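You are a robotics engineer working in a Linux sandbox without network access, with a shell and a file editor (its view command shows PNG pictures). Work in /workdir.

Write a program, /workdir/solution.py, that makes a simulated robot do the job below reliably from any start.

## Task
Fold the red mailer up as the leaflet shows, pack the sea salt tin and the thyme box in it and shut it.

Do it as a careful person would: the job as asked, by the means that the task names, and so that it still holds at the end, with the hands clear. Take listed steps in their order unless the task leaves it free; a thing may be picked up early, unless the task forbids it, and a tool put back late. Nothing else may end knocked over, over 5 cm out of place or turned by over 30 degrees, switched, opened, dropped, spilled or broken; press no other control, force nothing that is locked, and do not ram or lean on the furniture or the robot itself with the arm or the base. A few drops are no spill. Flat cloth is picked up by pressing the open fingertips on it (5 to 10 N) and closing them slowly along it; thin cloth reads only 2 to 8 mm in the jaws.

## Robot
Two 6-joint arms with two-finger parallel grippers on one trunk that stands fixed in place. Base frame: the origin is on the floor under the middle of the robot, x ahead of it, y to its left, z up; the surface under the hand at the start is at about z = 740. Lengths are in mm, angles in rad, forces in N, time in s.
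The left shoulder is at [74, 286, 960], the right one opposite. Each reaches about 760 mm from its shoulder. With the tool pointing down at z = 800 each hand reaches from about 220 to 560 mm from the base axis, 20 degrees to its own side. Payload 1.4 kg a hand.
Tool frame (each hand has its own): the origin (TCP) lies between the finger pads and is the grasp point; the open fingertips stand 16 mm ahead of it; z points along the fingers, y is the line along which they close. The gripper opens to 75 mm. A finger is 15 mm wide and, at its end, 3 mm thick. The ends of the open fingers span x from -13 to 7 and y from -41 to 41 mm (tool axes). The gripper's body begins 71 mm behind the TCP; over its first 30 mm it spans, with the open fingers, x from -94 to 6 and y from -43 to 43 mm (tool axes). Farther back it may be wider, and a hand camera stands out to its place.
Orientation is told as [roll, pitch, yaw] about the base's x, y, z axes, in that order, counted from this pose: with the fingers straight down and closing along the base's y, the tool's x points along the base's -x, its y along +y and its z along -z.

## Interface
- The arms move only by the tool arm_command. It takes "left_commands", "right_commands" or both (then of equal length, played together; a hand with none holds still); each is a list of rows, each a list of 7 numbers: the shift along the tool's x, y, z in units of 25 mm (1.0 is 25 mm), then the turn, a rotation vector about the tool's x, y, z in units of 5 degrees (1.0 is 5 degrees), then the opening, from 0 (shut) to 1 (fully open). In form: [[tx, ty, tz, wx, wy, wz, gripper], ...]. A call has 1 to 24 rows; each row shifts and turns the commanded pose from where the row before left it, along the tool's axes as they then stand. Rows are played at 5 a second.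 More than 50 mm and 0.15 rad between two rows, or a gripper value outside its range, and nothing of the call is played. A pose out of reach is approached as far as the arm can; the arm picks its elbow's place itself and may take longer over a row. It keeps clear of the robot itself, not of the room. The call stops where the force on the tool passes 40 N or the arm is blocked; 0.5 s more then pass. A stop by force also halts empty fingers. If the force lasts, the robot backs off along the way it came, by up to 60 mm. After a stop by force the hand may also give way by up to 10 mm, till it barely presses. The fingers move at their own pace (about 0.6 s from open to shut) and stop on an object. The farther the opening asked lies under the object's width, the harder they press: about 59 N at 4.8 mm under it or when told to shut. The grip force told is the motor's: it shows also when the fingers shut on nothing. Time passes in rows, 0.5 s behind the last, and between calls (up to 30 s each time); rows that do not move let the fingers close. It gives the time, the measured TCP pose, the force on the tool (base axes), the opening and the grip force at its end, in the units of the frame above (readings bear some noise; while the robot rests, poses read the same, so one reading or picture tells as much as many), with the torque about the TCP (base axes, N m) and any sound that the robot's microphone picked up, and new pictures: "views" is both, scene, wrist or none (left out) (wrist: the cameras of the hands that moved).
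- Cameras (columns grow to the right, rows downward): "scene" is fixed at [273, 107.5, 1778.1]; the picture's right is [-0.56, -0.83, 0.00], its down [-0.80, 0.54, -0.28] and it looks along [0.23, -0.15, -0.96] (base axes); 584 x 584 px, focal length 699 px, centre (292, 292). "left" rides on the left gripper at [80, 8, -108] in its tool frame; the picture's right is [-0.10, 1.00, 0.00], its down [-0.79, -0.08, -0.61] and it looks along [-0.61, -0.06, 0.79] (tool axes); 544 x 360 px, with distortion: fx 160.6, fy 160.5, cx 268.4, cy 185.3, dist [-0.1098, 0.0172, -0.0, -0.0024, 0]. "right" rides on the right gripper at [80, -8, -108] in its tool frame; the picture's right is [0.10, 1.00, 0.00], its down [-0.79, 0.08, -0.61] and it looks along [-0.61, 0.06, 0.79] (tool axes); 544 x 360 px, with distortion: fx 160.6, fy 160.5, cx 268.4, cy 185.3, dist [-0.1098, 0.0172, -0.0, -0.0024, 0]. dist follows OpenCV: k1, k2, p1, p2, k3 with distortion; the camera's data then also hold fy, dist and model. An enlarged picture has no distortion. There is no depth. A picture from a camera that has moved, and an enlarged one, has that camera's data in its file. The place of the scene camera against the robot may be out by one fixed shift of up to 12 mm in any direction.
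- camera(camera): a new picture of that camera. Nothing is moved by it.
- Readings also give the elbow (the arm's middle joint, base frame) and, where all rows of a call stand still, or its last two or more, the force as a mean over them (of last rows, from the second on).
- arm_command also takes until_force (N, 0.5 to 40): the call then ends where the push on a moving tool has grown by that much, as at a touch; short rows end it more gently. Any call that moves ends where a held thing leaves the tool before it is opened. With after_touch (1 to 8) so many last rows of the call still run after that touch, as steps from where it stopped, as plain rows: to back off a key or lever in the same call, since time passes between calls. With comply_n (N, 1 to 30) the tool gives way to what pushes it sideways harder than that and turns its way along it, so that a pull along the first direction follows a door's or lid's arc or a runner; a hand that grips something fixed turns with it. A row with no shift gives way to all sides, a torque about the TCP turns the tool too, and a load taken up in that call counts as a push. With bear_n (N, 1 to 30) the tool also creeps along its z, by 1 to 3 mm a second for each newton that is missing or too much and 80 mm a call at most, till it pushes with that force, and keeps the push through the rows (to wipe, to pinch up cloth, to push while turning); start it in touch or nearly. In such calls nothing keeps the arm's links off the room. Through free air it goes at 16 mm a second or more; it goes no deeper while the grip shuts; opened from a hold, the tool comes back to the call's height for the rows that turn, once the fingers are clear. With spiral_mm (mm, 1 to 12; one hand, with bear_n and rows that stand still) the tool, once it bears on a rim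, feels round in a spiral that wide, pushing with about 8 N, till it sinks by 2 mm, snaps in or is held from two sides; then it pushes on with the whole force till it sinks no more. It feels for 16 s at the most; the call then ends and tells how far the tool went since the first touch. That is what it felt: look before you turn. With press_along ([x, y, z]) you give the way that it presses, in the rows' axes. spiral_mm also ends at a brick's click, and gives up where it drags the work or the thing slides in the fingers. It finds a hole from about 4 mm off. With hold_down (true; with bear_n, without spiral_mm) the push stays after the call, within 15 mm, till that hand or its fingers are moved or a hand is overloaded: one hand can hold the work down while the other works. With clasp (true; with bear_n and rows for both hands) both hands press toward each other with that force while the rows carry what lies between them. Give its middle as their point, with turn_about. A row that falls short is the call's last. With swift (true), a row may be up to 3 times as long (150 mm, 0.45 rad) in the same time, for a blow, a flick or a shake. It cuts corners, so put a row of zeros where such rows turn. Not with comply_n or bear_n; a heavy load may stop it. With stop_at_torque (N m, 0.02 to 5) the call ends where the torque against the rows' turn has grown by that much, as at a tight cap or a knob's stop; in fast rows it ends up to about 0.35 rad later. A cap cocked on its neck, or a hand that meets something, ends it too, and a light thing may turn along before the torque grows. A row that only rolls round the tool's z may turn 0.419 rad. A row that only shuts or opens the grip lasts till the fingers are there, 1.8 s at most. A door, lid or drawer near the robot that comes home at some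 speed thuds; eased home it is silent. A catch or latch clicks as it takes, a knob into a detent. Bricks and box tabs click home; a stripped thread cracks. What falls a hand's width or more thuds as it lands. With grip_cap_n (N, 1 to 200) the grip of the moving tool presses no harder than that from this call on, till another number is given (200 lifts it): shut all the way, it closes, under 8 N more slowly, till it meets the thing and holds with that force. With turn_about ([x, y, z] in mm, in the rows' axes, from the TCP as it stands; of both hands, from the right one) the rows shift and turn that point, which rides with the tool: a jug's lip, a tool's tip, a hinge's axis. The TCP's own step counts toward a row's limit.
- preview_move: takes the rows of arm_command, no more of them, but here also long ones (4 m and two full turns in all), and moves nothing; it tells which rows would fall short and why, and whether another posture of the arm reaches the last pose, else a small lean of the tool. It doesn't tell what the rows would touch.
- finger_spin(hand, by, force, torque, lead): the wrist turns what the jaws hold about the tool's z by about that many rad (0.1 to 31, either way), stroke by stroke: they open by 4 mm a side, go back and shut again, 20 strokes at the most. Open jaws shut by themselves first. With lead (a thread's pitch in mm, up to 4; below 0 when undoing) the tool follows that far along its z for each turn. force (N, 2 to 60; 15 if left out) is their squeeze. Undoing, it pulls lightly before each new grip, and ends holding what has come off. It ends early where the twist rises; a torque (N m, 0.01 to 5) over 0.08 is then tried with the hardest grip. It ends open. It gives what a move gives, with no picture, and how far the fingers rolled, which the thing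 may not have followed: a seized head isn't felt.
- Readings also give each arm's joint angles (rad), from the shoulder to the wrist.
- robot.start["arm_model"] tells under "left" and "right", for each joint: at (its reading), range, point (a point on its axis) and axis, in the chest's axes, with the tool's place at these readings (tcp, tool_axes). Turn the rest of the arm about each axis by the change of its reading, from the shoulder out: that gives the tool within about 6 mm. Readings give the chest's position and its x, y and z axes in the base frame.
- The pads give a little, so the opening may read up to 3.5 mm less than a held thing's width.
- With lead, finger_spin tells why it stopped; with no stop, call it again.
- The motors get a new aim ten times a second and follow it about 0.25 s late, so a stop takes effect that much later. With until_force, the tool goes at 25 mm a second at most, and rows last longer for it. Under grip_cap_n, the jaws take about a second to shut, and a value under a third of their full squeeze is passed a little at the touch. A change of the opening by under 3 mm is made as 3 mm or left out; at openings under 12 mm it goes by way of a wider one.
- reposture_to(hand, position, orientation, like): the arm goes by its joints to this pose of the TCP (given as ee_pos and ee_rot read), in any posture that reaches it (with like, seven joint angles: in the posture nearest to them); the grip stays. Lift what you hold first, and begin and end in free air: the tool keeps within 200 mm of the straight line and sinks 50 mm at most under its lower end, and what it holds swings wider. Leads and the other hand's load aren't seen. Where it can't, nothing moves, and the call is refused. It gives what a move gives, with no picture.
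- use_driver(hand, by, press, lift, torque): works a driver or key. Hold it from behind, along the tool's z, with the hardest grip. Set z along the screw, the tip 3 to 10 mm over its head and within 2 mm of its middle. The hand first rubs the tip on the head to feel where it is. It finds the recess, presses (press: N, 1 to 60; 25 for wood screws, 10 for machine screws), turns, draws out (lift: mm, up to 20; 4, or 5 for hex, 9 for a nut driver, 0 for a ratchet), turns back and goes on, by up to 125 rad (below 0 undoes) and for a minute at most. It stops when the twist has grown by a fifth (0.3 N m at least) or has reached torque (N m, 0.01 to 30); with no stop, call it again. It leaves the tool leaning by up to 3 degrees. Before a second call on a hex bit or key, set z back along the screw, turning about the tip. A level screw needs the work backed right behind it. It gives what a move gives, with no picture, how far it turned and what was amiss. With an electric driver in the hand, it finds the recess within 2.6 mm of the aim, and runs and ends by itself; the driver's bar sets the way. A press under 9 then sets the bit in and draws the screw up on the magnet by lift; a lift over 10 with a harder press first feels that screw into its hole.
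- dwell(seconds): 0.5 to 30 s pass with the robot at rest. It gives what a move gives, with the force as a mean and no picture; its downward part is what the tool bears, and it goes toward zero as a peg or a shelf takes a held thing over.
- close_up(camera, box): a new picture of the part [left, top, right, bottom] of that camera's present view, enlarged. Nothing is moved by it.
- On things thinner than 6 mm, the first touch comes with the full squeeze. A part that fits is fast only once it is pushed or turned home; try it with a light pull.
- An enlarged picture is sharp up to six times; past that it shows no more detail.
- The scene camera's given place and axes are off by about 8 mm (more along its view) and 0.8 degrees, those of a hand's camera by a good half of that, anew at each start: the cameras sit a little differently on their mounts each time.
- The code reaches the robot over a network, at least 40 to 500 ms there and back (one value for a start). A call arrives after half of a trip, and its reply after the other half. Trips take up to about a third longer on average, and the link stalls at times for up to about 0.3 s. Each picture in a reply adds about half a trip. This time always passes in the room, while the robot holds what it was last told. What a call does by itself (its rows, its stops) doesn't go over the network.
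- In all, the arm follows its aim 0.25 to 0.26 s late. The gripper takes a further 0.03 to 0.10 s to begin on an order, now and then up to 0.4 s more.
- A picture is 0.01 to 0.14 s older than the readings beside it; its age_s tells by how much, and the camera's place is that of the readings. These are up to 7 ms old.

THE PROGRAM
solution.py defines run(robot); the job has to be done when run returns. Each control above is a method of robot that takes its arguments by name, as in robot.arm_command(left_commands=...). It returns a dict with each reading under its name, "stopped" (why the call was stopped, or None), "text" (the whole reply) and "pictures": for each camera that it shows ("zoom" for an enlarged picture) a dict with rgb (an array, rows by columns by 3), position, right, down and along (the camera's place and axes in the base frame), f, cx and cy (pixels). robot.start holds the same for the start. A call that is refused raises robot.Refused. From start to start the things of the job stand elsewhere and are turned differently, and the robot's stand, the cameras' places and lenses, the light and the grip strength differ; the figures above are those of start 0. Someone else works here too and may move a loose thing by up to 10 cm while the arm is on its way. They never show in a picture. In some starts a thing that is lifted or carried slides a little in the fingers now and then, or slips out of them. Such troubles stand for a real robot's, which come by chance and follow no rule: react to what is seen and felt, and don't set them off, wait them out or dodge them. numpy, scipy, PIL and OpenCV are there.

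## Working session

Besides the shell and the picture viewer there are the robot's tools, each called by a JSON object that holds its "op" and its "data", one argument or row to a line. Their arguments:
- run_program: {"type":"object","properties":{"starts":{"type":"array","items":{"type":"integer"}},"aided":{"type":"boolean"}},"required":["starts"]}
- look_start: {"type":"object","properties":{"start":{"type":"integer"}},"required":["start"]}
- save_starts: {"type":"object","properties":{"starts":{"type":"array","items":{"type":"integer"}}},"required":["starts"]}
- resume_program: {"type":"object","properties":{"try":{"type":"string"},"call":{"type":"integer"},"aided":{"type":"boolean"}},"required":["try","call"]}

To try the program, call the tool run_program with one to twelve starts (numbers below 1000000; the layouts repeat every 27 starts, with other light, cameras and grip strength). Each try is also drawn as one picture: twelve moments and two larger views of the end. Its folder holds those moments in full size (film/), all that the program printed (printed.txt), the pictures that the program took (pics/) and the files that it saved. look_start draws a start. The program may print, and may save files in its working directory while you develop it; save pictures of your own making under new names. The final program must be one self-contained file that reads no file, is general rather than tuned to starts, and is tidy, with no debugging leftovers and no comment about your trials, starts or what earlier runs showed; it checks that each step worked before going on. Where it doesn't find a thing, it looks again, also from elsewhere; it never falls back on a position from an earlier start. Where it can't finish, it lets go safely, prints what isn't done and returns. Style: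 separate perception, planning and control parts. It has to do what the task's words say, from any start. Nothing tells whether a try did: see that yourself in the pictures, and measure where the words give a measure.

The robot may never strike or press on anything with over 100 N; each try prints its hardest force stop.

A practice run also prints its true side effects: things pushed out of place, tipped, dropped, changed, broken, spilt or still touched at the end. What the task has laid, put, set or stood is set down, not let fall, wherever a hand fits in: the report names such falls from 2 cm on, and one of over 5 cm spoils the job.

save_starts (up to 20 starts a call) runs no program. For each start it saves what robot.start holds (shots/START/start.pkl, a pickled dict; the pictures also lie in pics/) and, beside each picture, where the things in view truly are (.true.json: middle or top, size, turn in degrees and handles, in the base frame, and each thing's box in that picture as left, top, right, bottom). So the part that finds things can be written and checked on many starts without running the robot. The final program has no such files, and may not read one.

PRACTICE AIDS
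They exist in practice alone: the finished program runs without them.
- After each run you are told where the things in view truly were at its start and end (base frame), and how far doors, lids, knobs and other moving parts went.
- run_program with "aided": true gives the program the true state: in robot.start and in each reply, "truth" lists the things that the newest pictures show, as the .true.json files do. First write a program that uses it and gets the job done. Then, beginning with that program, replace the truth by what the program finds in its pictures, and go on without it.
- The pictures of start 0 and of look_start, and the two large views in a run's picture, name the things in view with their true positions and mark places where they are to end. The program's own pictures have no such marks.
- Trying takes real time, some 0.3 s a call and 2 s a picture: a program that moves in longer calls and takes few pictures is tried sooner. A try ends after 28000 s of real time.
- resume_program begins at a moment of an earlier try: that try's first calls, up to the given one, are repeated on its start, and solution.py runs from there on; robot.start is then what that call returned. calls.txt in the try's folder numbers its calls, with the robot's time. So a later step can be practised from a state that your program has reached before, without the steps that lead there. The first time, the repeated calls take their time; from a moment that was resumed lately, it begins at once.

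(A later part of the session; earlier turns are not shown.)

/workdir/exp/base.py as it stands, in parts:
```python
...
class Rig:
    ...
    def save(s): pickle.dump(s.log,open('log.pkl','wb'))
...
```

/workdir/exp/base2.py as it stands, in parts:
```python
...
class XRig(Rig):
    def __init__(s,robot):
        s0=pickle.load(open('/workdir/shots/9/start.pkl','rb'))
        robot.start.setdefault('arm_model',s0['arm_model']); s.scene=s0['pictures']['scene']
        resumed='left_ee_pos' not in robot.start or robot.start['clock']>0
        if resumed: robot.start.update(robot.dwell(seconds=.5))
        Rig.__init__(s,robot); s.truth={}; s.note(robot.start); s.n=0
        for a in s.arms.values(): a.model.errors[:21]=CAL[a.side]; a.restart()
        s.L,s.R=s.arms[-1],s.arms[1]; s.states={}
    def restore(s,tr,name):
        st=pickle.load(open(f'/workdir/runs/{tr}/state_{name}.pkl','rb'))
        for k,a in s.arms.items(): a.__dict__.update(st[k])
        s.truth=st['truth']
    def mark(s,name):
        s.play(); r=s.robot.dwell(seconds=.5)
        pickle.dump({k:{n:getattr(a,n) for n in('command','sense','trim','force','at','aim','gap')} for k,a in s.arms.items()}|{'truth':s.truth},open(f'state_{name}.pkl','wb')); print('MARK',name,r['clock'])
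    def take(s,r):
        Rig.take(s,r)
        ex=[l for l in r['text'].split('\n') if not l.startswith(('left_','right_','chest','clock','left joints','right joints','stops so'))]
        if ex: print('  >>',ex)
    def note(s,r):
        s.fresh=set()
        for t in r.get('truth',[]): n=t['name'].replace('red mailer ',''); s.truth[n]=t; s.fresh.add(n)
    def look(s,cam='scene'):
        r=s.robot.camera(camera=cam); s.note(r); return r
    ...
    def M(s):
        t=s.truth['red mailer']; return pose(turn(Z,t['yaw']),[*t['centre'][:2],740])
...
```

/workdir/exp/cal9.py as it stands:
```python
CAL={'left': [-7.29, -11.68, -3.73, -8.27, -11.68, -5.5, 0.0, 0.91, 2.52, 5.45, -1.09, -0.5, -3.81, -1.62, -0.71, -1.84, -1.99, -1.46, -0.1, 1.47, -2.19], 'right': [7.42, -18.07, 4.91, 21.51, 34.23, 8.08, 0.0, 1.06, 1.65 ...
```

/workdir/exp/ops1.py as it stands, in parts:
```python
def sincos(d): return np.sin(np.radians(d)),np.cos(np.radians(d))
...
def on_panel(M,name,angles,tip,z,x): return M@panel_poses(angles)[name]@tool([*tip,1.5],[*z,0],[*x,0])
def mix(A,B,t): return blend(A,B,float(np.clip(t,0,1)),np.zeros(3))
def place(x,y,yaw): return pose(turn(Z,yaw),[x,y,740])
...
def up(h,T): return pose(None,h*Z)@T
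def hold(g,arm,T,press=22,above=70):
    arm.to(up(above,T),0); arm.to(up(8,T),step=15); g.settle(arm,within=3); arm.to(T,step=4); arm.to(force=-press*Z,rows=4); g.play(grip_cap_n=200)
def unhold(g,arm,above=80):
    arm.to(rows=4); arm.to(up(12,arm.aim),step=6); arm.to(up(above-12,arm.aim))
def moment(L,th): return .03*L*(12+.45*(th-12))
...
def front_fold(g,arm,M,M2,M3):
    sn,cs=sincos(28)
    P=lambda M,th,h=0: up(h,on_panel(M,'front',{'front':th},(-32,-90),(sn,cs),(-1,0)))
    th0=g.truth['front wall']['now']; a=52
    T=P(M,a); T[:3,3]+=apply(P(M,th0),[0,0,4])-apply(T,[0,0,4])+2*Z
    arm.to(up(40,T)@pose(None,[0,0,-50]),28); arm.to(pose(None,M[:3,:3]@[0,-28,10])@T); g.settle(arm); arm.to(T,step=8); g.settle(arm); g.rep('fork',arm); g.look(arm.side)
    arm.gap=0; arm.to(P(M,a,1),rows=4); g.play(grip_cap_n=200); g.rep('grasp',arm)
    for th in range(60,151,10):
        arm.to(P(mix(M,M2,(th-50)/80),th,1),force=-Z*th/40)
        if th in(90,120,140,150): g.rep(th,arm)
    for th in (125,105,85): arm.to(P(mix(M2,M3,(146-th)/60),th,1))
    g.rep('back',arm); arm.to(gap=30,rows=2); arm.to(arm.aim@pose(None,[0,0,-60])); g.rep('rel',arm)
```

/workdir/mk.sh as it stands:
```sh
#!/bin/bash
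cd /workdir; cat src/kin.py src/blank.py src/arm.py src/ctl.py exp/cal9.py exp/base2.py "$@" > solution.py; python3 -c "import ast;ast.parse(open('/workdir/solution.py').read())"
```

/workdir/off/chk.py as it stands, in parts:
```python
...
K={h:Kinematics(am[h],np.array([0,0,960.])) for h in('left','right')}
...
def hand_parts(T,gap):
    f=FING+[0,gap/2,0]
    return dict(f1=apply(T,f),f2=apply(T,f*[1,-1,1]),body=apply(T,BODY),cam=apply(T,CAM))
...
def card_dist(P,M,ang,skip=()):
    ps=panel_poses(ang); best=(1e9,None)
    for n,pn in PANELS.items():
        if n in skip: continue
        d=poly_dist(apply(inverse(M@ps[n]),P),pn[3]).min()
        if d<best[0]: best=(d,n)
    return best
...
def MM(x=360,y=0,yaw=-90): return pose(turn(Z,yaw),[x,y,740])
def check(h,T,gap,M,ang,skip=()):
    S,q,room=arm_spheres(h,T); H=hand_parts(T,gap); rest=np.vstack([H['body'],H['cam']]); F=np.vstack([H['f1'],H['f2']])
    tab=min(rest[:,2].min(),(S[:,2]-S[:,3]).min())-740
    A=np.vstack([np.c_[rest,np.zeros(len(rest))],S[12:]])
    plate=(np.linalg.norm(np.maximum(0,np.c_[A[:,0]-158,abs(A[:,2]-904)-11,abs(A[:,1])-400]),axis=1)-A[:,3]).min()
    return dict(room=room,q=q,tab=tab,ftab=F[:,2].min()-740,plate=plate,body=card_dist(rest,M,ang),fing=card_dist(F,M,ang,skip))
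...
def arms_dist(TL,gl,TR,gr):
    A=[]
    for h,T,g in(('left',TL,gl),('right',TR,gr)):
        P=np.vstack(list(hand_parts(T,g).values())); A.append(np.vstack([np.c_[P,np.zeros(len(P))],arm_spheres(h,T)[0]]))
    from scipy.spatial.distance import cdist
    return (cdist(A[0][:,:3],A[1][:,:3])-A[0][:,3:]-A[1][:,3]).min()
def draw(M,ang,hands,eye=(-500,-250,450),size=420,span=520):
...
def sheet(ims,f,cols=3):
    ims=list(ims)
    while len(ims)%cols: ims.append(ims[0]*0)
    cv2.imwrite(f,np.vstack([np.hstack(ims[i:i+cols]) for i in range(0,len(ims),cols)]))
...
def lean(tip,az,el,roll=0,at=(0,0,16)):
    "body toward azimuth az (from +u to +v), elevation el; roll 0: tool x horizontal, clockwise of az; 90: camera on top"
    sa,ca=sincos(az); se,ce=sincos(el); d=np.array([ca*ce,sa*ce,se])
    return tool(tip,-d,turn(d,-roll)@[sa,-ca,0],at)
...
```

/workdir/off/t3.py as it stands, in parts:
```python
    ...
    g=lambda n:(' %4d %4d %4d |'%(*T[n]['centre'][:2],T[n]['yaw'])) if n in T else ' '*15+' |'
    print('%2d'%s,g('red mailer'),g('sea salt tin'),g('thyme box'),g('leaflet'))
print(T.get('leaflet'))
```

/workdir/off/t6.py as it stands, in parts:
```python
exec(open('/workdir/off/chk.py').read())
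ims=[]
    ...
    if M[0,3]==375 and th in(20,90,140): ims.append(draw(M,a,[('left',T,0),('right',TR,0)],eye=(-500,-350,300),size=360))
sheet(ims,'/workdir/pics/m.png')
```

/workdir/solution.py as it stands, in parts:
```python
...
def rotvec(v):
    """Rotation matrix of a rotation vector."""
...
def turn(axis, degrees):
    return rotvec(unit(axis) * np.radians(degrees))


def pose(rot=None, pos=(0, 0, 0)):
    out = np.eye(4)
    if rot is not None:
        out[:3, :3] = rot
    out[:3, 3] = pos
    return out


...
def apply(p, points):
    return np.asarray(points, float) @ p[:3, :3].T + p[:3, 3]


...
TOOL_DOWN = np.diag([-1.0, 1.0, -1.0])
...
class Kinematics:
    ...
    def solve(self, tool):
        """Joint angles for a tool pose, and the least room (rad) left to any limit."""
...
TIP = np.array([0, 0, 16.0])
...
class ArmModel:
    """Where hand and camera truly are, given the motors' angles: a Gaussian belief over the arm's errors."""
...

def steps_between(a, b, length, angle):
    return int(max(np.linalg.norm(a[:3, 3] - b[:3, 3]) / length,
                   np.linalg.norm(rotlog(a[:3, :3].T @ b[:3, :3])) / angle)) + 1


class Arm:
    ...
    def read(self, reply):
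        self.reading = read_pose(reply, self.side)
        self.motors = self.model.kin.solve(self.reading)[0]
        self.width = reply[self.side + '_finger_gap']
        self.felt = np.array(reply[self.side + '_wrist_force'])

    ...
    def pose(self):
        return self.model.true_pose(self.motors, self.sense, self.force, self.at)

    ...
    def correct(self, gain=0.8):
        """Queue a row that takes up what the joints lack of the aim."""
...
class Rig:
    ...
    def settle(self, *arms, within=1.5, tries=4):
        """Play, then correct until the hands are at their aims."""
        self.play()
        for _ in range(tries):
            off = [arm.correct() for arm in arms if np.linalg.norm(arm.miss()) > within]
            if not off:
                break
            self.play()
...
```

```bash
cd /workdir
cat > off/dry.py <<'E'
"dry run of solution.py with an ideal robot. usage: dry.py x y yaw [draw tags...]"
import pickle,sys,numpy as np
ns={}; exec(open('/workdir/solution.py').read(),ns)
exec(open('/workdir/off/chk.py').read())
class Fake:
    class Refused(Exception): pass
    def __init__(s):
        s.start=pickle.load(open('/workdir/shots/9/start.pkl','rb')); s.start['truth']=[dict(name='red mailer',centre=[float(sys.argv[1]),float(sys.argv[2]),741],yaw=float(sys.argv[3]),tilt=0)]+[dict(name=n,now=20) for n in ('back wall','right back ear','front wall')]+[dict(name='sea salt tin',centre=[388,271,749],yaw=149),dict(name='thyme box',centre=[570,-241,749],yaw=-82)]
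    def dwell(s,**k): return dict(clock=0)
    def camera(s,**k): return {}
    close_up=camera
A=ns['Arm']; worst={}; ANG={}; SKIP=[]; ims=[]
oq=A.queue; ot=A.to
def low(k,v,tag=''):
    if v<worst.get(k,(1e9,))[0]: worst[k]=(v,tag)
def short(n): return n if isinstance(n,str) else n[0]+'LR'[n[1]>0]
def queue(s,c,gap):
    q,r=s.model.kin.solve(c); rg=s.model.kin.range; low('room',r*100,s.side[0]+str(np.minimum(q-rg[:,0],rg[:,1]-q).argmin()+1)); oq(s,c,gap)
def to(s,goal=None,*a,**k):
    a0=s.aim; ot(s,goal,*a,**k)
    for sh in ((.25,.5,.75,1) if ns['steps_between'](a0,s.aim,20,.3)>1 else (1,)):
        T=ns['blend'](a0,s.aim,sh); c=check(s.side,T,s.gap,G[0].M(),ANG,SKIP+['floor'])
        for n in('tab','ftab','plate'): low(n,c[n],s.side[0])
        for n in('body','fing'): low(n,c[n][0],s.side[0]+':'+short(c[n][1]))
    low('arms',min(arms_dist(G[0].L.command,G[0].L.gap,G[0].R.command,G[0].R.gap),arms_dist(G[0].L.aim,G[0].L.gap,G[0].R.aim,G[0].R.gap)))
    return s
A.queue=queue; A.to=to; A.pose=property(lambda s:s.aim if hasattr(s,'aim') else s.reading); G=[]
def play(s,**k):
    for a in s.arms.values(): a.rows=[]
def rep(s,t,*a,**k):
    for arm in s.arms.values(): arm.to(force=arm.force,at=arm.at)
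    print(t,' '.join('%s=%.0f%s'%(k,*v) for k,v in worst.items() if v[0]<dict(room=40,tab=30,ftab=4,plate=35,body=25,fing=12,arms=70)[k])); worst.clear()
    if str(t) in sys.argv[4:]:
        for eye in ((-500,-150,350),(1,0,500)): ims.append(draw(s.M(),ANG,[(x.side,x.aim,x.gap) for x in s.arms.values()],eye,size=360))
def card(s,skip=None,**k): pass
def card(s,ang={},skip=None,M=None):
    ANG.update(ang)
    if skip is not None: SKIP[:]=skip
    if M is not None: s.truth['red mailer'].update(centre=list(M[:3,3]),yaw=np.degrees(np.arctan2(M[1,0],M[0,0])))
XR=ns['XRig']; oi=XR.__init__
def init(s,r): G[:]=[s]; oi(s,r)
XR.__init__=init; XR.play=play; XR.rep=rep; XR.mark=lambda s,n:0; XR.card=card; ns['hzoom']=lambda *a,**k:0
ns['run'](Fake())
if ims: sheet(ims,'/workdir/pics/m.png',4 if len(ims)>2 else 2)
E
python3 - <<'E'
s=open('exp/base2.py').read()
s=s.replace("    def note(s,r):","    def card(s,*a,**k): pass\n    def note(s,r):")
s=s.replace("print('MARK',name,r['clock'])","print('MARK',name,r['clock'])")
open('exp/base2.py','w').write(s)
E
cat > exp/ops2.py <<'E'

def tilted(tip,du,dv,heading,at=(0,0,16)):
    "body leans du degrees toward +u and dv toward +v; tool x points along heading (deg from +u)"
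    R=rotvec(np.radians([-dv,du,0]))@turn(Z,heading+180)@TOOL_DOWN
    return pose(R,np.array(tip,float)-R@np.array(at,float))
def front_push(g,M):
    L,R=g.L,g.R
    g.card({'back':80,'front':15},['front'])
    P=lambda v,w,th: M@tilted((-65,v,w),-22,np.interp(th,[20,90,140],[-40,-28,-5]),180)
    L.to(P(-130,60,20),0); R.to(M@tilted((110,-20,120),25,-10,0),0)
    hold(g,R,M@tilted((72,20,3),25,-10,0),above=50); g.rep('held',R)
    L.to(P(-126,5,20),step=15); g.settle(L,within=2,tries=2); g.rep('ready',L)
    L.to(P(-102,5,20),step=6); g.rep('in',L)
    for th in range(18,149,10):
        s,c=sincos(th); g.card({'front':min(th,140)})
        L.to(P(-52.5-48*c-3*s,1.5+48*s-3*c,th),force=M[:3,:3]@[0,s,c]*moment(170,th)/48,step=8)
        if th in (38,68,98,128,148): g.rep(th,L)
    for k in range(1): L.correct(); g.rep('more',L)
    for th in (125,100,70):
        s,c=sincos(th); g.card({'front':max(th,80)}); L.to(P(-52.5-48*c-3*s,1.5+48*s-3*c,th),step=10)
    L.to(P(-80,120,140)); unhold(g,R); g.rep('rel',R)
E
cat > exp/e13.py <<'E'
def run(robot):
    g=XRig(robot); L,R=g.L,g.R; g.restore('024_start9','back')
    front_push(g,g.M()); g.mark('front')
E
./mk.sh exp/ops1.py exp/ops2.py exp/e13.py; python3 off/dry.py 365 10 -128 in 148
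```

```text
held room=10l3 ftab=0r plate=16l body=18r:wingR fing=8r:outerR
ready room=8l3 ftab=0r plate=-8l body=18r:wingR fing=8r:outerR
in room=25l3 ftab=0r plate=-5l body=18r:wingR fing=6l:front_earL
38 room=22l3 ftab=0r plate=13l body=18r:wingR fing=8r:outerR
68 room=34l3 ftab=0r body=18r:wingR fing=7l:front_earL arms=63
98 ftab=0r body=15r:front_earR fing=8r:outerR arms=43
128 ftab=0r body=18r:wingR fing=4r:front_earR arms=33
148 room=39l6 ftab=0r body=18r:wingR fing=3r:front_earR arms=27
more room=40l6 ftab=0r body=18r:wingR fing=3r:front_earR arms=27
rel room=40l6 ftab=0r body=18r:wingR fing=5l:front_earL arms=27
```

View /workdir/pics/m.png

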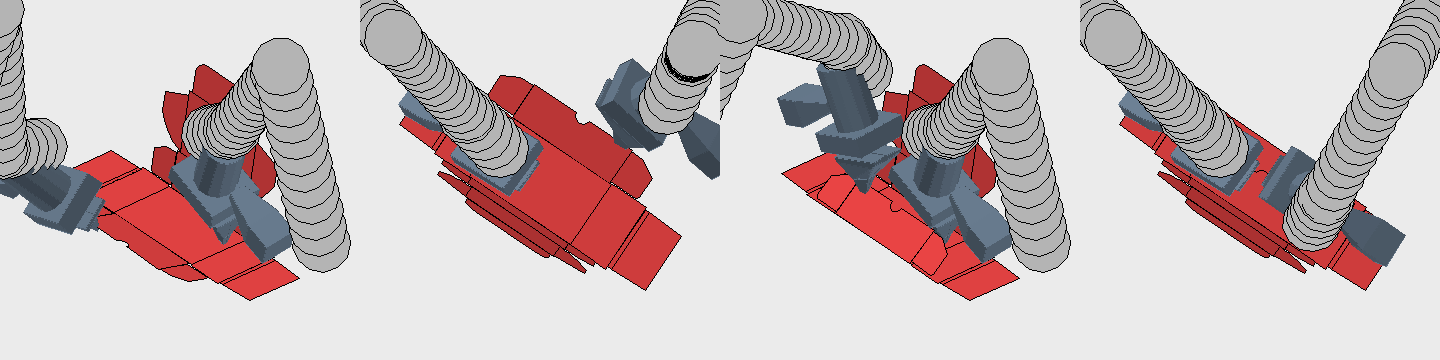

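```bash
cd /workdir && sed -i 's/(1,0,500))/(-1,0,500))/' off/dry.py && sed -i 's/tilted((-65,v,w),-22,np.interp(th,\[20,90,140\],\[-40,-28,-5\]),180)/tilted((-74,v,w),-33,np.interp(th,[20,90,140],[-28,-28,-12]),195)/; s/(72,20,3),25,-10/(72,23,3),27,-8/' exp/ops2.py && ./mk.sh exp/ops1.py exp/ops2.py exp/e13.py; python3 off/dry.py 372 16 -124
```

```text
held ftab=-0r plate=21r body=12r:wingR fing=8r:outerR
ready room=39l3 tab=14l ftab=-0r body=12r:wingR fing=8r:outerR
in tab=14l ftab=-0r body=12r:wingR fing=0l:front_earL
38 tab=23l ftab=-0r body=12r:wingR fing=-1l:front_earL
68 ftab=-0r body=12r:wingR fing=-1l:front_earL
98 ftab=-0r body=12r:wingR fing=2l:front_earL
128 ftab=-0r body=12r:wingR fing=2l:front_earL arms=64
148 ftab=-0r body=12r:wingR fing=-1l:front_earL arms=58
more ftab=-0r body=12r:wingR fing=-1l:front_earL arms=58
rel ftab=-0r body=12r:wingR fing=-1l:front_earL arms=65
```

{"op": "resume_program", "data": {
  "try": "024_start9",
  "call": 60,
  "aided": true
}}

```text
start 9: the program crashed; ended at 93 s after 5 calls; force stops 1, the hardest at 40 N; side effects: kit box is still touched; picture: runs/025_start9/film.png
truly, at the start (base frame, mm): red mailer middle [419.0, -27.0, 741.0], turned -90.0 degrees; sea salt tin middle [388.0, 271.0, 749.0], turned 149.0 degrees; red mailer inside top [423.0, -27.0, 743.0], turned -90.0 degrees; thyme box middle [570.0, -241.0, 749.0], turned -82.0 degrees; grooved side middle [339.0, -555.0, 764.0], turned 90.0 degrees; red mailer left front ear middle [337.0, 81.0, 741.0], turned to -0.0 degrees (shut 90.0, open 0.0); grooved side middle [410.0, -555.0, 764.0], turned -90.0 degrees; red mailer left inner wall middle [419.0, 159.0, 741.0], turned to 0.0 degrees (shut 90.0, open 0.0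); red mailer left wall top middle [419.0, 126.0, 741.0], turned to 0.0 degrees (shut 90.0, open 0.0); red mailer left outer wall middle [419.0, 92.0, 741.0], turned to -0.0 degrees (shut 90.0, open 0.0); red mailer front wall middle [336.0, -27.0, 741.0], turned to 0.0 degrees (shut 90.0, open 0.0); red mailer left back ear middle [501.0, 81.0, 741.0], turned to 0.0 degrees (shut 90.0, open 0.0); carved tile middle [499.0, -540.0, 748.0], turned -96.0 degrees; carved tile middle [499.0, -620.0, 748.0], turned -86.0 degrees; red mailer back wall middle [502.0, -27.0, 741.0], turned to -0.0 degrees (shut 90.0, open 0.0); red mailer right inner wall middle [419.0, -213.0, 741.0], turned to 0.0 degrees (shut 90.0, open 0.0)
truly, at the end (base frame, mm): red mailer middle [372.0, 16.0, 741.0], turned -124.0 degrees; sea salt tin middle [388.0, 271.0, 749.0], turned 149.0 degrees; red mailer inside top [375.0, 14.0, 743.0], turned -124.0 degrees; thyme box middle [570.0, -245.0, 749.0], turned -79.0 degrees; red mailer right outer wall middle [306.0, -83.0, 741.0], turned to 0.0 degrees (shut 90.0, open 0.0); red mailer right back ear middle [361.0, -107.0, 770.0], turned to -6.5 degrees (shut 90.0, open 0.0); red mailer left front ear middle [365.0, 150.0, 749.0], turned to 0.0 degrees (shut 90.0, open 0.0); red mailer right wall top middle [287.0, -111.0, 742.0], turned to 0.2 degrees (shut 90.0, open 0.0); red mailer back wall middle [419.0, -16.0, 772.0], turned to 81.5 degrees (shut 90.0, open 0.0); red mailer front wall middle [304.0, 61.0, 749.0], turned to 15.2 degrees (shut 90.0, open 0.0); red mailer right front ear middle [245.0, -29.0, 749.0], turned to 0.0 degrees (shut 90.0, open 0.0); red mailer right lid wing middle [375.0, -105.0, 852.0], turned to 7.3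 degrees (shut 90.0, open 0.0); red mailer right inner wall middle [268.0, -139.0, 742.0], turned to 0.0 degrees (shut 90.0, open 0.0); red mailer lid middle [432.0, -25.0, 852.0], turned to -3.9 degrees (shut 90.0, open 0.0); red mailer left outer wall middle [438.0, 115.0, 742.0], turned to 0.0 degrees (shut 90.0, open 0.0); red mailer left wall top middle [457.0, 143.0, 742.0], turned to -0.0 degrees (shut 90.0, open 0.0)
truly, parts that move: red mailer left front ear turns from 90 (shut) to 0 (open) degrees: -0 at the start, -0 to -0 on the way, 0 at the end; red mailer left inner wall turns from 90 (shut) to 0 (open) degrees: 0 at the start, 0 to 0 on the way, 0 at the end; red mailer left wall top turns from 90 (shut) to 0 (open) degrees: 0 at the start, 0 to 0 on the way, -0 at the end; red mailer left outer wall turns from 90 (shut) to 0 (open) degrees: -0 at the start, -0 to 0.2 on the way, 0 at the end; red mailer front wall turns from 90 (shut) to 0 (open) degrees: 0 at the start, 0 to 46.8 on the way, 15.2 at the end; red mailer left back ear turns from 90 (shut) to 0 (open) degrees: 0 at the start, 0 to 0 on the way, 0 at the end; red mailer back wall turns from 90 (shut) to 0 (open) degrees: -0 at the start, -0 to 143.7 on the way, 81.5 at the end; red mailer right inner wall turns from 90 (shut) to 0 (open) degrees: 0 at the start, 0 to 0 on the way, 0 at the end
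held miss [-2 -2  3] rot [-1  1  1] gap 0 F[-5 -2 21] [372, 16, 741] -124.0 t0 fw=15 bw=82 rbe=-6 rlw=7 l=-4 llw~-1
  >> ['stopped in row 4 (left hand): the force on the tool passed its limit at 40 N (the readings are from after the stop); the commanded pose is now the measured one']
Traceback (most recent call last):
  File "solution.py", line 533, in run
    front_push(g,g.M()); g.mark('front')
    ~~~~~~~~~~^^^^^^^^^
  File "solution.py", line 521, in front_push
    L.to(P(-126,5,20),step=15); g.settle(L,within=2,tries=2); g.rep('ready',L)
                                ~~~~~~~~^^^^^^^^^^^^^^^^^^^^
  File "solution.py", line 378, in settle
    self.play()
    ~~~~~~~~~^^
  File "solution.py", line 369, in play
    raise Blocked(reply['stopped'] or 'a pose was out of reach')
<run_path>.Blocked: stopped in row 4 (left hand): the force on the tool passed its limit at 40 N (the readings are from after the stop); the commanded pose is now the measured one
```

```bash
cd /workdir && python3 -c "
from PIL import Image
im=Image.open('runs/025_start9/film.png'); print(im.size); im.crop((0,600,1280,1000)).save('pics/m.png')"; ls runs/025_start9/film; python3 -c "
from PIL import Image
import glob
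im=Image.open(sorted(glob.glob('/workdir/runs/025_start9/film/*'))[-1]); print(im.size); w,h=im.size; im.crop((0,h//5,w*2//3,h*4//5)).resize((w*4//3,h*6//5)).save('/workdir/pics/m.png')"
```

```text
(1280, 1000)
00_0s.png
01_5s.png
02_16s.png
03_22s.png
04_35s.png
05_43s.png
06_57s.png
07_62s.png
08_73s.png
09_79s.png
10_89s.png
11_93s.png
(640, 400)
```

View /workdir/pics/m.png

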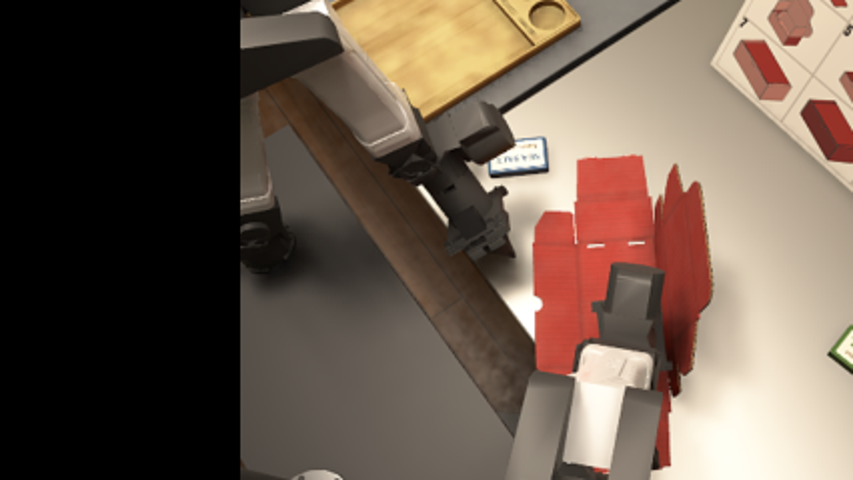

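```bash
cd /workdir && python3 - <<'E'
s=open('exp/base2.py').read()
s=s.replace("        if ex: print('  >>',ex)","""        if ex: print('  >>',[e[:130] for e in ex])
        if r['stopped']:
            for a in s.arms.values():
                if a.side in r['stopped']: print('tip',apply(a.pose,TIP).round(),'cam',apply(a.pose,[104,0,-96]).round(),'F',a.felt,'M',r[a.side+'_moment'],'q',a.motors)""")
open('exp/base2.py','w').write(s)
E
./mk.sh exp/ops1.py exp/ops2.py exp/e13.py; cat >> solution.py <<'E'
_run=run
def run(robot):
    try: _run(robot)
    except Blocked as e: robot.camera(camera='left'); robot.camera(camera='right'); robot.camera(camera='scene')
E
```

```text
(no output)
```

{"op": "resume_program", "data": {
  "try": "024_start9",
  "call": 60,
  "aided": true
}}

```text
start 9: the program ran to its end; ended at 113 s after 25 calls; force stops 0; side effects: none; picture: runs/026_start9/film.png
truly, at the start (base frame, mm): red mailer middle [419.0, -27.0, 741.0], turned -90.0 degrees; sea salt tin middle [388.0, 271.0, 749.0], turned 149.0 degrees; red mailer inside top [423.0, -27.0, 743.0], turned -90.0 degrees; thyme box middle [570.0, -241.0, 749.0], turned -82.0 degrees; grooved side middle [339.0, -555.0, 764.0], turned 90.0 degrees; red mailer left front ear middle [337.0, 81.0, 741.0], turned to -0.0 degrees (shut 90.0, open 0.0); grooved side middle [410.0, -555.0, 764.0], turned -90.0 degrees; red mailer left inner wall middle [419.0, 159.0, 741.0], turned to 0.0 degrees (shut 90.0, open 0.0); red mailer left wall top middle [419.0, 126.0, 741.0], turned to 0.0 degrees (shut 90.0, open 0.0); red mailer left outer wall middle [419.0, 92.0, 741.0], turned to -0.0 degrees (shut 90.0, open 0.0); red mailer front wall middle [336.0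, -27.0, 741.0], turned to 0.0 degrees (shut 90.0, open 0.0); red mailer left back ear middle [501.0, 81.0, 741.0], turned to 0.0 degrees (shut 90.0, open 0.0); carved tile middle [499.0, -540.0, 748.0], turned -96.0 degrees; carved tile middle [499.0, -620.0, 748.0], turned -86.0 degrees; red mailer back wall middle [502.0, -27.0, 741.0], turned to -0.0 degrees (shut 90.0, open 0.0); red mailer right inner wall middle [419.0, -213.0, 741.0], turned to 0.0 degrees (shut 90.0, open 0.0)
truly, at the end (base frame, mm): red mailer middle [380.0, 12.0, 741.0], turned -129.0 degrees; sea salt tin middle [388.0, 271.0, 749.0], turned 149.0 degrees; red mailer inside top [383.0, 10.0, 743.0], turned -129.0 degrees; thyme box middle [570.0, -245.0, 749.0], turned -79.0 degrees; red mailer right lid wing middle [373.0, -110.0, 852.0], turned to 7.3 degrees (shut 90.0, open 0.0); red mailer right back ear middle [359.0, -109.0, 770.0], turned to -6.5 degrees (shut 90.0, open 0.0); red mailer lid middle [438.0, -34.0, 851.0], turned to -3.9 degrees (shut 90.0, open 0.0); red mailer right outer wall middle [305.0, -80.0, 742.0], turned to 0.0 degrees (shut 90.0, open 0.0); red mailer back wall middle [424.0, -24.0, 772.0], turned to 80.4 degrees (shut 90.0, open 0.0); red mailer right wall top middle [284.0, -107.0, 742.0], turned to 0.2 degrees (shut 90.0, open 0.0); red mailer left front ear middle [385.0, 147.0, 752.0], turned to 0.0 degrees (shut 90.0, open 0.0); red mailer right front ear middle [250.0, -22.0, 752.0], turned to 0.0 degrees (shut 90.0, open 0.0); red mailer tuck flap middle [452.0, -46.0, 927.0], turned to -0.1 degrees (shut 90.0, open 0.0); red mailer front wall middle [317.0, 63.0, 752.0], turned to 20.7 degrees (shut 90.0, open 0.0); red mailer right inner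 wall middle [263.0, -133.0, 742.0], turned to 0.0 degrees (shut 90.0, open 0.0); red mailer left outer wall middle [454.0, 105.0, 742.0], turned to 0.0 degrees (shut 90.0, open 0.0)
truly, parts that move: red mailer left front ear turns from 90 (shut) to 0 (open) degrees: -0 at the start, -0 to -0 on the way, 0 at the end; red mailer left inner wall turns from 90 (shut) to 0 (open) degrees: 0 at the start, 0 to 0 on the way, 0 at the end; red mailer left wall top turns from 90 (shut) to 0 (open) degrees: 0 at the start, 0 to 0 on the way, -0 at the end; red mailer left outer wall turns from 90 (shut) to 0 (open) degrees: -0 at the start, -0 to -0 on the way, 0 at the end; red mailer front wall turns from 90 (shut) to 0 (open) degrees: 0 at the start, 0 to 20.7 on the way, 20.7 at the end; red mailer left back ear turns from 90 (shut) to 0 (open) degrees: 0 at the start, -6.5 to 0 on the way, -6.5 at the end; red mailer back wall turns from 90 (shut) to 0 (open) degrees: -0 at the start, -0 to 81.6 on the way, 80.4 at the end; red mailer right inner wall turns from 90 (shut) to 0 (open) degrees: 0 at the start, 0 to 0 on the way, 0 at the end
held miss [-3 -2  4] rot [-1  1  1] gap 0 F[-4 -0 22] [372, 16, 741] -124.0 t0 fw=15 bw=82 rbe=-6 rlw=7 l=-4 llw~-1
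ready miss [-1 -7 -2] rot [-2 -0  1] gap 0 F[ -1 -11  13] [372, 16, 741] -124.0 t0 fw=15 bw=82 rbe=-6 rlw=7 l=-4 llw~-1
in miss [  0 -29  -3] rot [-7 -2  3] gap 0 F[ -6 -18  22] [372, 16, 741] -124.0 t0 fw=15 bw=82 rbe=-6 rlw=7 l=-4 llw~-1
38 miss [-7 17 12] rot [3 2 0] gap 0 F[-2 -1 -4] [380, 12, 741] -129.0 t0 fw=21 bw=80 rbe=-6 rlw=7 l=-4 llw~-1
68 miss [-13  33  21] rot [ 8  3 -0] gap 0 F[ 2 -7  1] [380, 12, 741] -129.0 t0 fw=21 bw=80 rbe=-6 rlw=7 l=-4 llw~-1
98 miss [-12  38  22] rot [ 9  4 -1] gap 0 F[ 3 -6  1] [380, 12, 741] -129.0 t0 fw~21 lbe=-6 bw=80 rbe=-6 rlw=7 l~-4
128 miss [-12  30   6] rot [ 7  3 -1] gap 0 F[ 2 -9  1] [380, 12, 741] -129.0 t0 fw~21 lbe=-6 bw=80 rbe=-6 rlw=7 l~-4
148 miss [-12  14  -7] rot [ 4  3 -1] gap 0 F[ 2 -9  1] [380, 12, 741] -129.0 t0 fw~21 lbe=-6 bw=80 rbe=-6 rlw=7 l~-4
more miss [-8  7 -4] rot [ 1  2 -0] gap 0 F[-0 -3 -3] [380, 12, 741] -129.0 t0 fw=21 lbe=-6 bw=80 rbe=-6 rlw=7 l~-4
rel miss [-1  1  2] rot [-0  1  1] gap 0 F[ 1  0 -4] [380, 12, 741] -129.0 t0 fw=21 lbe~-6 bw=80 rbe=-6 rlw=7 l=-4
MARK front 112.7
```

```bash
cd /workdir && python3 - <<'E'
s=open('exp/ops2.py').read()
s=s.replace("[-28,-28,-12]),195)","[-28,-28,-12]),195,(5,0,16))")
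s=s.replace("P(-126,5,20)","P(-126,7,20)").replace("P(-102,5,20)","P(-104,8,20)")
s=s.replace("if th in (38,68,98,128,148): g.rep(th,L)","if th in (28,48,68,98,128,148): g.settle(L,within=5,tries=2); g.rep(th,L)")
open('exp/ops2.py','w').write(s)
E
./mk.sh exp/ops1.py exp/ops2.py exp/e13.py
```

```text
(no output)
```

{"op": "resume_program", "data": {
  "try": "024_start9",
  "call": 60,
  "aided": true
}}

```text
start 9: the program ran to its end; ended at 123 s after 38 calls; force stops 0; side effects: none; picture: runs/027_start9/film.png
truly, at the start (base frame, mm): red mailer middle [419.0, -27.0, 741.0], turned -90.0 degrees; sea salt tin middle [388.0, 271.0, 749.0], turned 149.0 degrees; red mailer inside top [423.0, -27.0, 743.0], turned -90.0 degrees; thyme box middle [570.0, -241.0, 749.0], turned -82.0 degrees; grooved side middle [339.0, -555.0, 764.0], turned 90.0 degrees; red mailer left front ear middle [337.0, 81.0, 741.0], turned to -0.0 degrees (shut 90.0, open 0.0); grooved side middle [410.0, -555.0, 764.0], turned -90.0 degrees; red mailer left inner wall middle [419.0, 159.0, 741.0], turned to 0.0 degrees (shut 90.0, open 0.0); red mailer left wall top middle [419.0, 126.0, 741.0], turned to 0.0 degrees (shut 90.0, open 0.0); red mailer left outer wall middle [419.0, 92.0, 741.0], turned to -0.0 degrees (shut 90.0, open 0.0); red mailer front wall middle [336.0, -27.0, 741.0], turned to 0.0 degrees (shut 90.0, open 0.0); red mailer left back ear middle [501.0, 81.0, 741.0], turned to 0.0 degrees (shut 90.0, open 0.0); carved tile middle [499.0, -540.0, 748.0], turned -96.0 degrees; carved tile middle [499.0, -620.0, 748.0], turned -86.0 degrees; red mailer back wall middle [502.0, -27.0, 741.0], turned to -0.0 degrees (shut 90.0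, open 0.0); red mailer right inner wall middle [419.0, -213.0, 741.0], turned to 0.0 degrees (shut 90.0, open 0.0)
truly, at the end (base frame, mm): red mailer middle [381.0, 12.0, 741.0], turned -130.0 degrees; sea salt tin middle [388.0, 271.0, 749.0], turned 149.0 degrees; red mailer inside top [384.0, 10.0, 743.0], turned -130.0 degrees; thyme box middle [570.0, -245.0, 749.0], turned -79.0 degrees; red mailer right lid wing middle [373.0, -110.0, 852.0], turned to 7.3 degrees (shut 90.0, open 0.0); red mailer right back ear middle [358.0, -109.0, 770.0], turned to -6.5 degrees (shut 90.0, open 0.0); red mailer lid middle [438.0, -35.0, 851.0], turned to -3.9 degrees (shut 90.0, open 0.0); red mailer right outer wall middle [305.0, -79.0, 742.0], turned to 0.0 degrees (shut 90.0, open 0.0); red mailer back wall middle [425.0, -25.0, 772.0], turned to 80.5 degrees (shut 90.0, open 0.0); red mailer right wall top middle [283.0, -105.0, 742.0], turned to 0.2 degrees (shut 90.0, open 0.0); red mailer left front ear middle [389.0, 146.0, 752.0], turned to 0.0 degrees (shut 90.0, open 0.0); red mailer right front ear middle [251.0, -20.0, 752.0], turned to 0.0 degrees (shut 90.0, open 0.0); red mailer tuck flap middle [452.0, -47.0, 927.0], turned to -0.1 degrees (shut 90.0, open 0.0); red mailer front wall middle [319.0, 64.0, 752.0], turned to 20.9 degrees (shut 90.0, open 0.0); red mailer right inner wall middle [262.0, -131.0, 742.0], turned to 0.0 degrees (shut 90.0, open 0.0); red mailer left outer wall middle [457.0, 104.0, 742.0], turned to 0.0 degrees (shut 90.0, open 0.0)
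truly, parts that move: red mailer left front ear turns from 90 (shut) to 0 (open) degrees: -0 at the start, -0 to -0 on the way, 0 at the end; red mailer left inner wall turns from 90 (shut) to 0 (open) degrees: 0 at the start, 0 to 0 on the way, 0 at the end; red mailer left wall top turns from 90 (shut) to 0 (open) degrees: 0 at the start, 0 to 0 on the way, -0 at the end; red mailer left outer wall turns from 90 (shut) to 0 (open) degrees: -0 at the start, -0 to -0 on the way, 0 at the end; red mailer front wall turns from 90 (shut) to 0 (open) degrees: 0 at the start, 0 to 25.9 on the way, 20.9 at the end; red mailer left back ear turns from 90 (shut) to 0 (open) degrees: 0 at the start, -6.5 to 0 on the way, -6.5 at the end; red mailer back wall turns from 90 (shut) to 0 (open) degrees: -0 at the start, -0 to 81.6 on the way, 80.5 at the end; red mailer right inner wall turns from 90 (shut) to 0 (open) degrees: 0 at the start, 0 to 0 on the way, 0 at the end
held miss [-3 -2  4] rot [-1  1  1] gap 0 F[-5 -2 21] [372, 16, 741] -124.0 t0 fw=15 bw=82 rbe=-6 rlw=7 l=-4 llw~-1
ready miss [-1  0 -0] rot [ 0  0 -0] gap 0 F[-0 -0 -6] [372, 16, 741] -124.0 t0 fw=15 bw=82 rbe=-6 rlw=7 l=-4 llw~-1
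in miss [ 1 -7 -2] rot [-2 -0  0] gap 0 F[ 1 -8  4] [372, 16, 741] -124.0 t0 fw=14 bw=82 rbe=-6 rlw=7 l=-4 llw~-1
28 miss [ 2 -6 -3] rot [-1 -0 -0] gap 0 F[ 2 -9  4] [376, 14, 741] -126.0 t0 fw=23 bw=81 rbe=-6 rlw=7 l=-4 llw~-1
48 miss [4 4 1] rot [ 0 -1 -1] gap 0 F[1 1 3] [381, 12, 741] -130.0 t0 fw=21 bw=80 rbe=-6 rlw=7 l=-4 llw~-1
68 miss [ 2 -1 -1] rot [-0  0 -0] gap 0 F[-0  3 -4] [381, 12, 741] -130.0 t0 fw=21 bw=80 rbe=-6 rlw=7 l=-4 llw~-1
98 miss [ 2 -1 -3] rot [-1 -0  0] gap 0 F[-5  7 -3] [381, 12, 741] -130.0 t0 fw=21 bw=80 rbe=-6 rlw=7 l=-4 llw~-1
128 miss [-3  4 -2] rot [ 1  1 -1] gap 0 F[-0 -3 -4] [381, 12, 741] -130.0 t0 fw=21 lbe=-6 bw=80 rbe=-6 rlw=7 l~-4 llw~-1
148 miss [-1 -2 -1] rot [-1  0  0] gap 0 F[-1 -0 -4] [381, 12, 741] -130.0 t0 fw=21 lbe=-6 bw=80 rbe=-6 rlw=7 l~-4 llw~-1
more miss [-1  1  0] rot [ 0 -0  0] gap 0 F[-2 -1 -4] [381, 12, 741] -130.0 t0 fw=21 lbe=-6 bw=80 rbe=-6 rlw=7 l~-4 llw~-1
rel miss [-0  0  2] rot [-1  0  1] gap 0 F[ 1 -0 -4] [381, 12, 741] -130.0 t0 fw=21 lbe~-6 bw=80 rbe=-6 rlw=7 l=-4 llw~-1
MARK front 123.0
```

```bash
cd /workdir
cat >> exp/ops2.py <<'E'
def tip_corners(T,gap): return apply(T,[(x,s*(gap/2+2.5),16) for x in(-4,6) for s in(-1,1)])
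def front_fold(g,arm,M,M2,M3):
    sn,cs=sincos(28); th0=g.truth['front wall']['now']; a=52; G=32
    g.card({'back':80,'front':th0},['front'])
    d=min(22,(60*sincos(th0)[0]-6)/sincos(a)[0])
    P=lambda M,th,h=0: up(h,on_panel(M,'front',{'front':th},(-32,-112.5+d),(sn,cs),(-1,0)))
    T=P(np.eye(4),a); c=tip_corners(T,G); c=c[c[:,2].argmin()]
    T=M@pose(None,[0,-52.5-56-c[1],2-c[2]])@T
    arm.to(up(30,T)@pose(None,[0,0,-60]),G); arm.to(T@pose(None,[0,0,-25]),step=15); g.settle(arm,within=3); arm.to(T,step=6); g.rep('fork',arm); g.look(arm.side)
    arm.gap=0; arm.to(P(M,a,1),rows=4); g.play(grip_cap_n=200); g.rep('grasp',arm); g.look(arm.side)
    for th in range(60,161,10):
        m=mix(M,M2,(th-50)/80); g.card({'front':min(th,140)},M=m)
        arm.to(P(m,min(th,156),1),force=-Z*th/40)
        if th in(90,120,140,160): g.rep(th,arm)
    for th in (125,105,85): m=mix(M2,M3,(146-th)/60); g.card({'front':th},M=m); arm.to(P(m,th,1))
    g.settle(arm); g.rep('back',arm); arm.to(gap=30,rows=2); arm.to(arm.aim@pose(None,[0,0,-60])); g.rep('rel',arm)
E
cat > exp/e13.py <<'E'
def run(robot):
    g=XRig(robot); L,R=g.L,g.R; g.restore('024_start9','back')
    front_fold(g,L,g.M(),place(350,0,-72),place(390,0,-90)); g.mark('front')
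E
./mk.sh exp/ops1.py exp/ops2.py exp/e13.py;  python3 off/dry.py 372 16 -124
```

```text
fork room=21l3 ftab=2l plate=22l
grasp room=28l3 plate=29l
90 room=38l3
120 body=-1l:lid
140 body=-1l:wingL fing=-1l:lid
160 room=5l4 tab=13l body=-1l:wingL fing=-1l:back
back room=22l4 tab=29l body=-1l:lid fing=-1l:lid
rel 
```

{"op": "resume_program", "data": {
  "try": "024_start9",
  "call": 60,
  "aided": true
}}

```text
start 9: the program ran to its end; ended at 117 s after 29 calls; force stops 0; side effects: none; picture: runs/028_start9/film.png
truly, at the start (base frame, mm): red mailer middle [419.0, -27.0, 741.0], turned -90.0 degrees; sea salt tin middle [388.0, 271.0, 749.0], turned 149.0 degrees; red mailer inside top [423.0, -27.0, 743.0], turned -90.0 degrees; thyme box middle [570.0, -241.0, 749.0], turned -82.0 degrees; grooved side middle [339.0, -555.0, 764.0], turned 90.0 degrees; red mailer left front ear middle [337.0, 81.0, 741.0], turned to -0.0 degrees (shut 90.0, open 0.0); grooved side middle [410.0, -555.0, 764.0], turned -90.0 degrees; red mailer left inner wall middle [419.0, 159.0, 741.0], turned to 0.0 degrees (shut 90.0, open 0.0); red mailer left wall top middle [419.0, 126.0, 741.0], turned to 0.0 degrees (shut 90.0, open 0.0); red mailer left outer wall middle [419.0, 92.0, 741.0], turned to -0.0 degrees (shut 90.0, open 0.0); red mailer front wall middle [336.0, -27.0, 741.0], turned to 0.0 degrees (shut 90.0, open 0.0); red mailer left back ear middle [501.0, 81.0, 741.0], turned to 0.0 degrees (shut 90.0, open 0.0); carved tile middle [499.0, -540.0, 748.0], turned -96.0 degrees; carved tile middle [499.0, -620.0, 748.0], turned -86.0 degrees; red mailer back wall middle [502.0, -27.0, 741.0], turned to -0.0 degrees (shut 90.0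, open 0.0); red mailer right inner wall middle [419.0, -213.0, 741.0], turned to 0.0 degrees (shut 90.0, open 0.0)
truly, at the end (base frame, mm): red mailer middle [393.0, -7.0, 741.0], turned -91.0 degrees; sea salt tin middle [388.0, 271.0, 749.0], turned 149.0 degrees; red mailer inside top [397.0, -7.0, 743.0], turned -91.0 degrees; thyme box middle [570.0, -245.0, 749.0], turned -79.0 degrees; red mailer left front ear middle [333.0, 102.0, 769.0], turned to -3.3 degrees (shut 90.0, open 0.0); red mailer front wall middle [333.0, -6.0, 771.0], turned to 74.8 degrees (shut 90.0, open 0.0); red mailer left outer wall middle [395.0, 112.0, 742.0], turned to 0.6 degrees (shut 90.0, open 0.0); red mailer left wall top middle [395.0, 146.0, 742.0], turned to -0.0 degrees (shut 90.0, open 0.0); red mailer left inner wall middle [396.0, 179.0, 742.0], turned to 0.0 degrees (shut 90.0, open 0.0); red mailer left back ear middle [470.0, 100.0, 759.0], turned to -3.7 degrees (shut 90.0, open 0.0); red mailer back wall middle [470.0, -8.0, 761.0], turned to 39.4 degrees (shut 90.0, open 0.0); red mailer right front ear middle [331.0, -114.0, 769.0], turned to -3.3 degrees (shut 90.0, open 0.0); red mailer left lid wing middle [537.0, 91.0, 809.0], turned to -0.9 degrees (shut 90.0, open 0.0); red mailer lid middle [535.0, -9.0, 809.0], turned to -5.2 degrees (shut 90.0, open 0.0); red mailer right inner wall middle [391.0, -193.0, 743.0], turned to -0.0 degrees (shut 90.0, open 0.0); red mailer right outer wall middle [392.0, -126.0, 742.0], turned to 0.6 degrees (shut 90.0, open 0.0)
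truly, parts that move: red mailer left front ear turns from 90 (shut) to 0 (open) degrees: -0 at the start, -11.4 to -0 on the way, -3.3 at the end; red mailer left inner wall turns from 90 (shut) to 0 (open) degrees: 0 at the start, 0 to 0 on the way, 0 at the end; red mailer left wall top turns from 90 (shut) to 0 (open) degrees: 0 at the start, 0 to 0 on the way, -0 at the end; red mailer left outer wall turns from 90 (shut) to 0 (open) degrees: -0 at the start, -0 to 1.1 on the way, 0.6 at the end; red mailer front wall turns from 90 (shut) to 0 (open) degrees: 0 at the start, 0 to 143.3 on the way, 74.8 at the end; red mailer left back ear turns from 90 (shut) to 0 (open) degrees: 0 at the start, -6.5 to 0 on the way, -3.7 at the end; red mailer back wall turns from 90 (shut) to 0 (open) degrees: -0 at the start, -0 to 81.6 on the way, 39.4 at the end; red mailer right inner wall turns from 90 (shut) to 0 (open) degrees: 0 at the start, 0 to 0 on the way, -0 at the end
fork miss [-0 -1  0] rot [-0  0  0] gap 31 F[-3 -3  4] [372, 16, 741] -124.0 t0 fw=15 lbe=-6 bw=82 rbe~-6 rlw~7 l=-4 llw=-1
grasp miss [-1 13 12] rot [ 4  0 -0] gap 2 F[-1 -1 -4] [386, 5, 748] -125.0 t7 fw=40 lbe=-6 bw=79 rbe=-6 rlw~7 l=-4
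90 miss [ 4 18  5] rot [ 5 -0 -1] gap 2 F[-1 -4  3] [382, -1, 742] -99.0 t0 fw=84 lbe=-6 bw=78 rbe=-6 rlw~7 l=-4
120 miss [ 4 28  7] rot [ 7 -1 -0] gap 2 F[-3 -3  9] [379, 5, 742] -78.0 t0 fw=114 lbe=-6 bw=72 rbe=-6 rlw~7 l=-4
140 miss [ 6 10  3] rot [ 2 -1  1] gap 2 F[-2 -6  8] [359, -4, 742] -72.0 t0 lfe=-2 fw=137 lbe=-5 bw=43 rbe=-5 rfe=-2 rlw~7 l=-6
160 miss [ 6  9 15] rot [ 1 -1  1] gap 3 F[-2 -5 12] [360, -4, 746] -72.0 t5 lfe=-11 low=1 fw=143 lbe=-1 bw=22 rbe=-2 rfe=-11 rlw~7 l=-6
back miss [5 4 4] rot [ 1 -1 -0] gap 2 F[-5 -4  8] [394, -8, 741] -91.0 t0 lfe=-3 fw=84 lbe=-4 bw=39 rbe=-4 rfe=-3 rlw~7 l=-5
rel miss [-4  4  2] rot [1 1 1] gap 30 F[ 0 -3 -2] [393, -7, 741] -91.0 t0 lfe=-3 fw=75 lbe=-4 bw=39 rbe~-4 rfe=-3 rlw~7 l=-5
MARK front 117.3
```

```bash
cd /workdir
cat > off/t7.py <<'E'
exec(open('/workdir/off/chk.py').read())
import itertools
I=pose(None,[0,0,740])
# holder candidates clear of the card
C=[]
for u,v,az,el,roll in itertools.product((-82,-70),(-35,-25,-15),(165,175,185,195,205),(22,28,34,40),(150,180,210)):
    T=lean((u,v,3),az,el,roll); H=hand_parts(T,0); P=np.vstack(list(H.values()))
    tab=np.vstack([H['body'],H['cam']])[:,2].min()
    if tab<18: continue
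    d=min(card_dist(P,np.eye(4),{'front':80,'back':b},['floor',('outer',-1),('top',-1),('inner',-1)])[0] for b in(20,80,120,143))
    if d>2: C.append((d,u,v,az,el,roll,tab))
for c in sorted(C)[::-1][:14]: print(np.round(c))
for x,y,yaw in itertools.product((330,370),(-60,0,60),(-128,-115,-100,-90)):
    M=MM(x,y,yaw)
    h=max((K['left'].solve(M@lean((u,v,3),az,el,roll))[1],d,u,v,az,el,roll) for d,u,v,az,el,roll,_ in C)
    p=[K['right'].solve(M@lean(t,az,el))[1] for t,az,el in(((170,195,28),22,19),((170,195,28),5,19),((45,94,29),32,20),((45,94,29),10,20),((45,56,51),50,38),((45,56,51),35,38))]
    print(x,y,yaw,np.round(h,2),np.round(p,2))
E
time python3 off/t7.py
```

```text
Traceback (most recent call last):
  File "/workdir/off/t7.py", line 15, in <module>
    h=max((K['left'].solve(M@lean((u,v,3),az,el,roll))[1],d,u,v,az,el,roll) for d,u,v,az,el,roll,_ in C)
ValueError: max() iterable argument is empty

real	0m1.365s
user	0m1.352s
sys	0m0.069s
```

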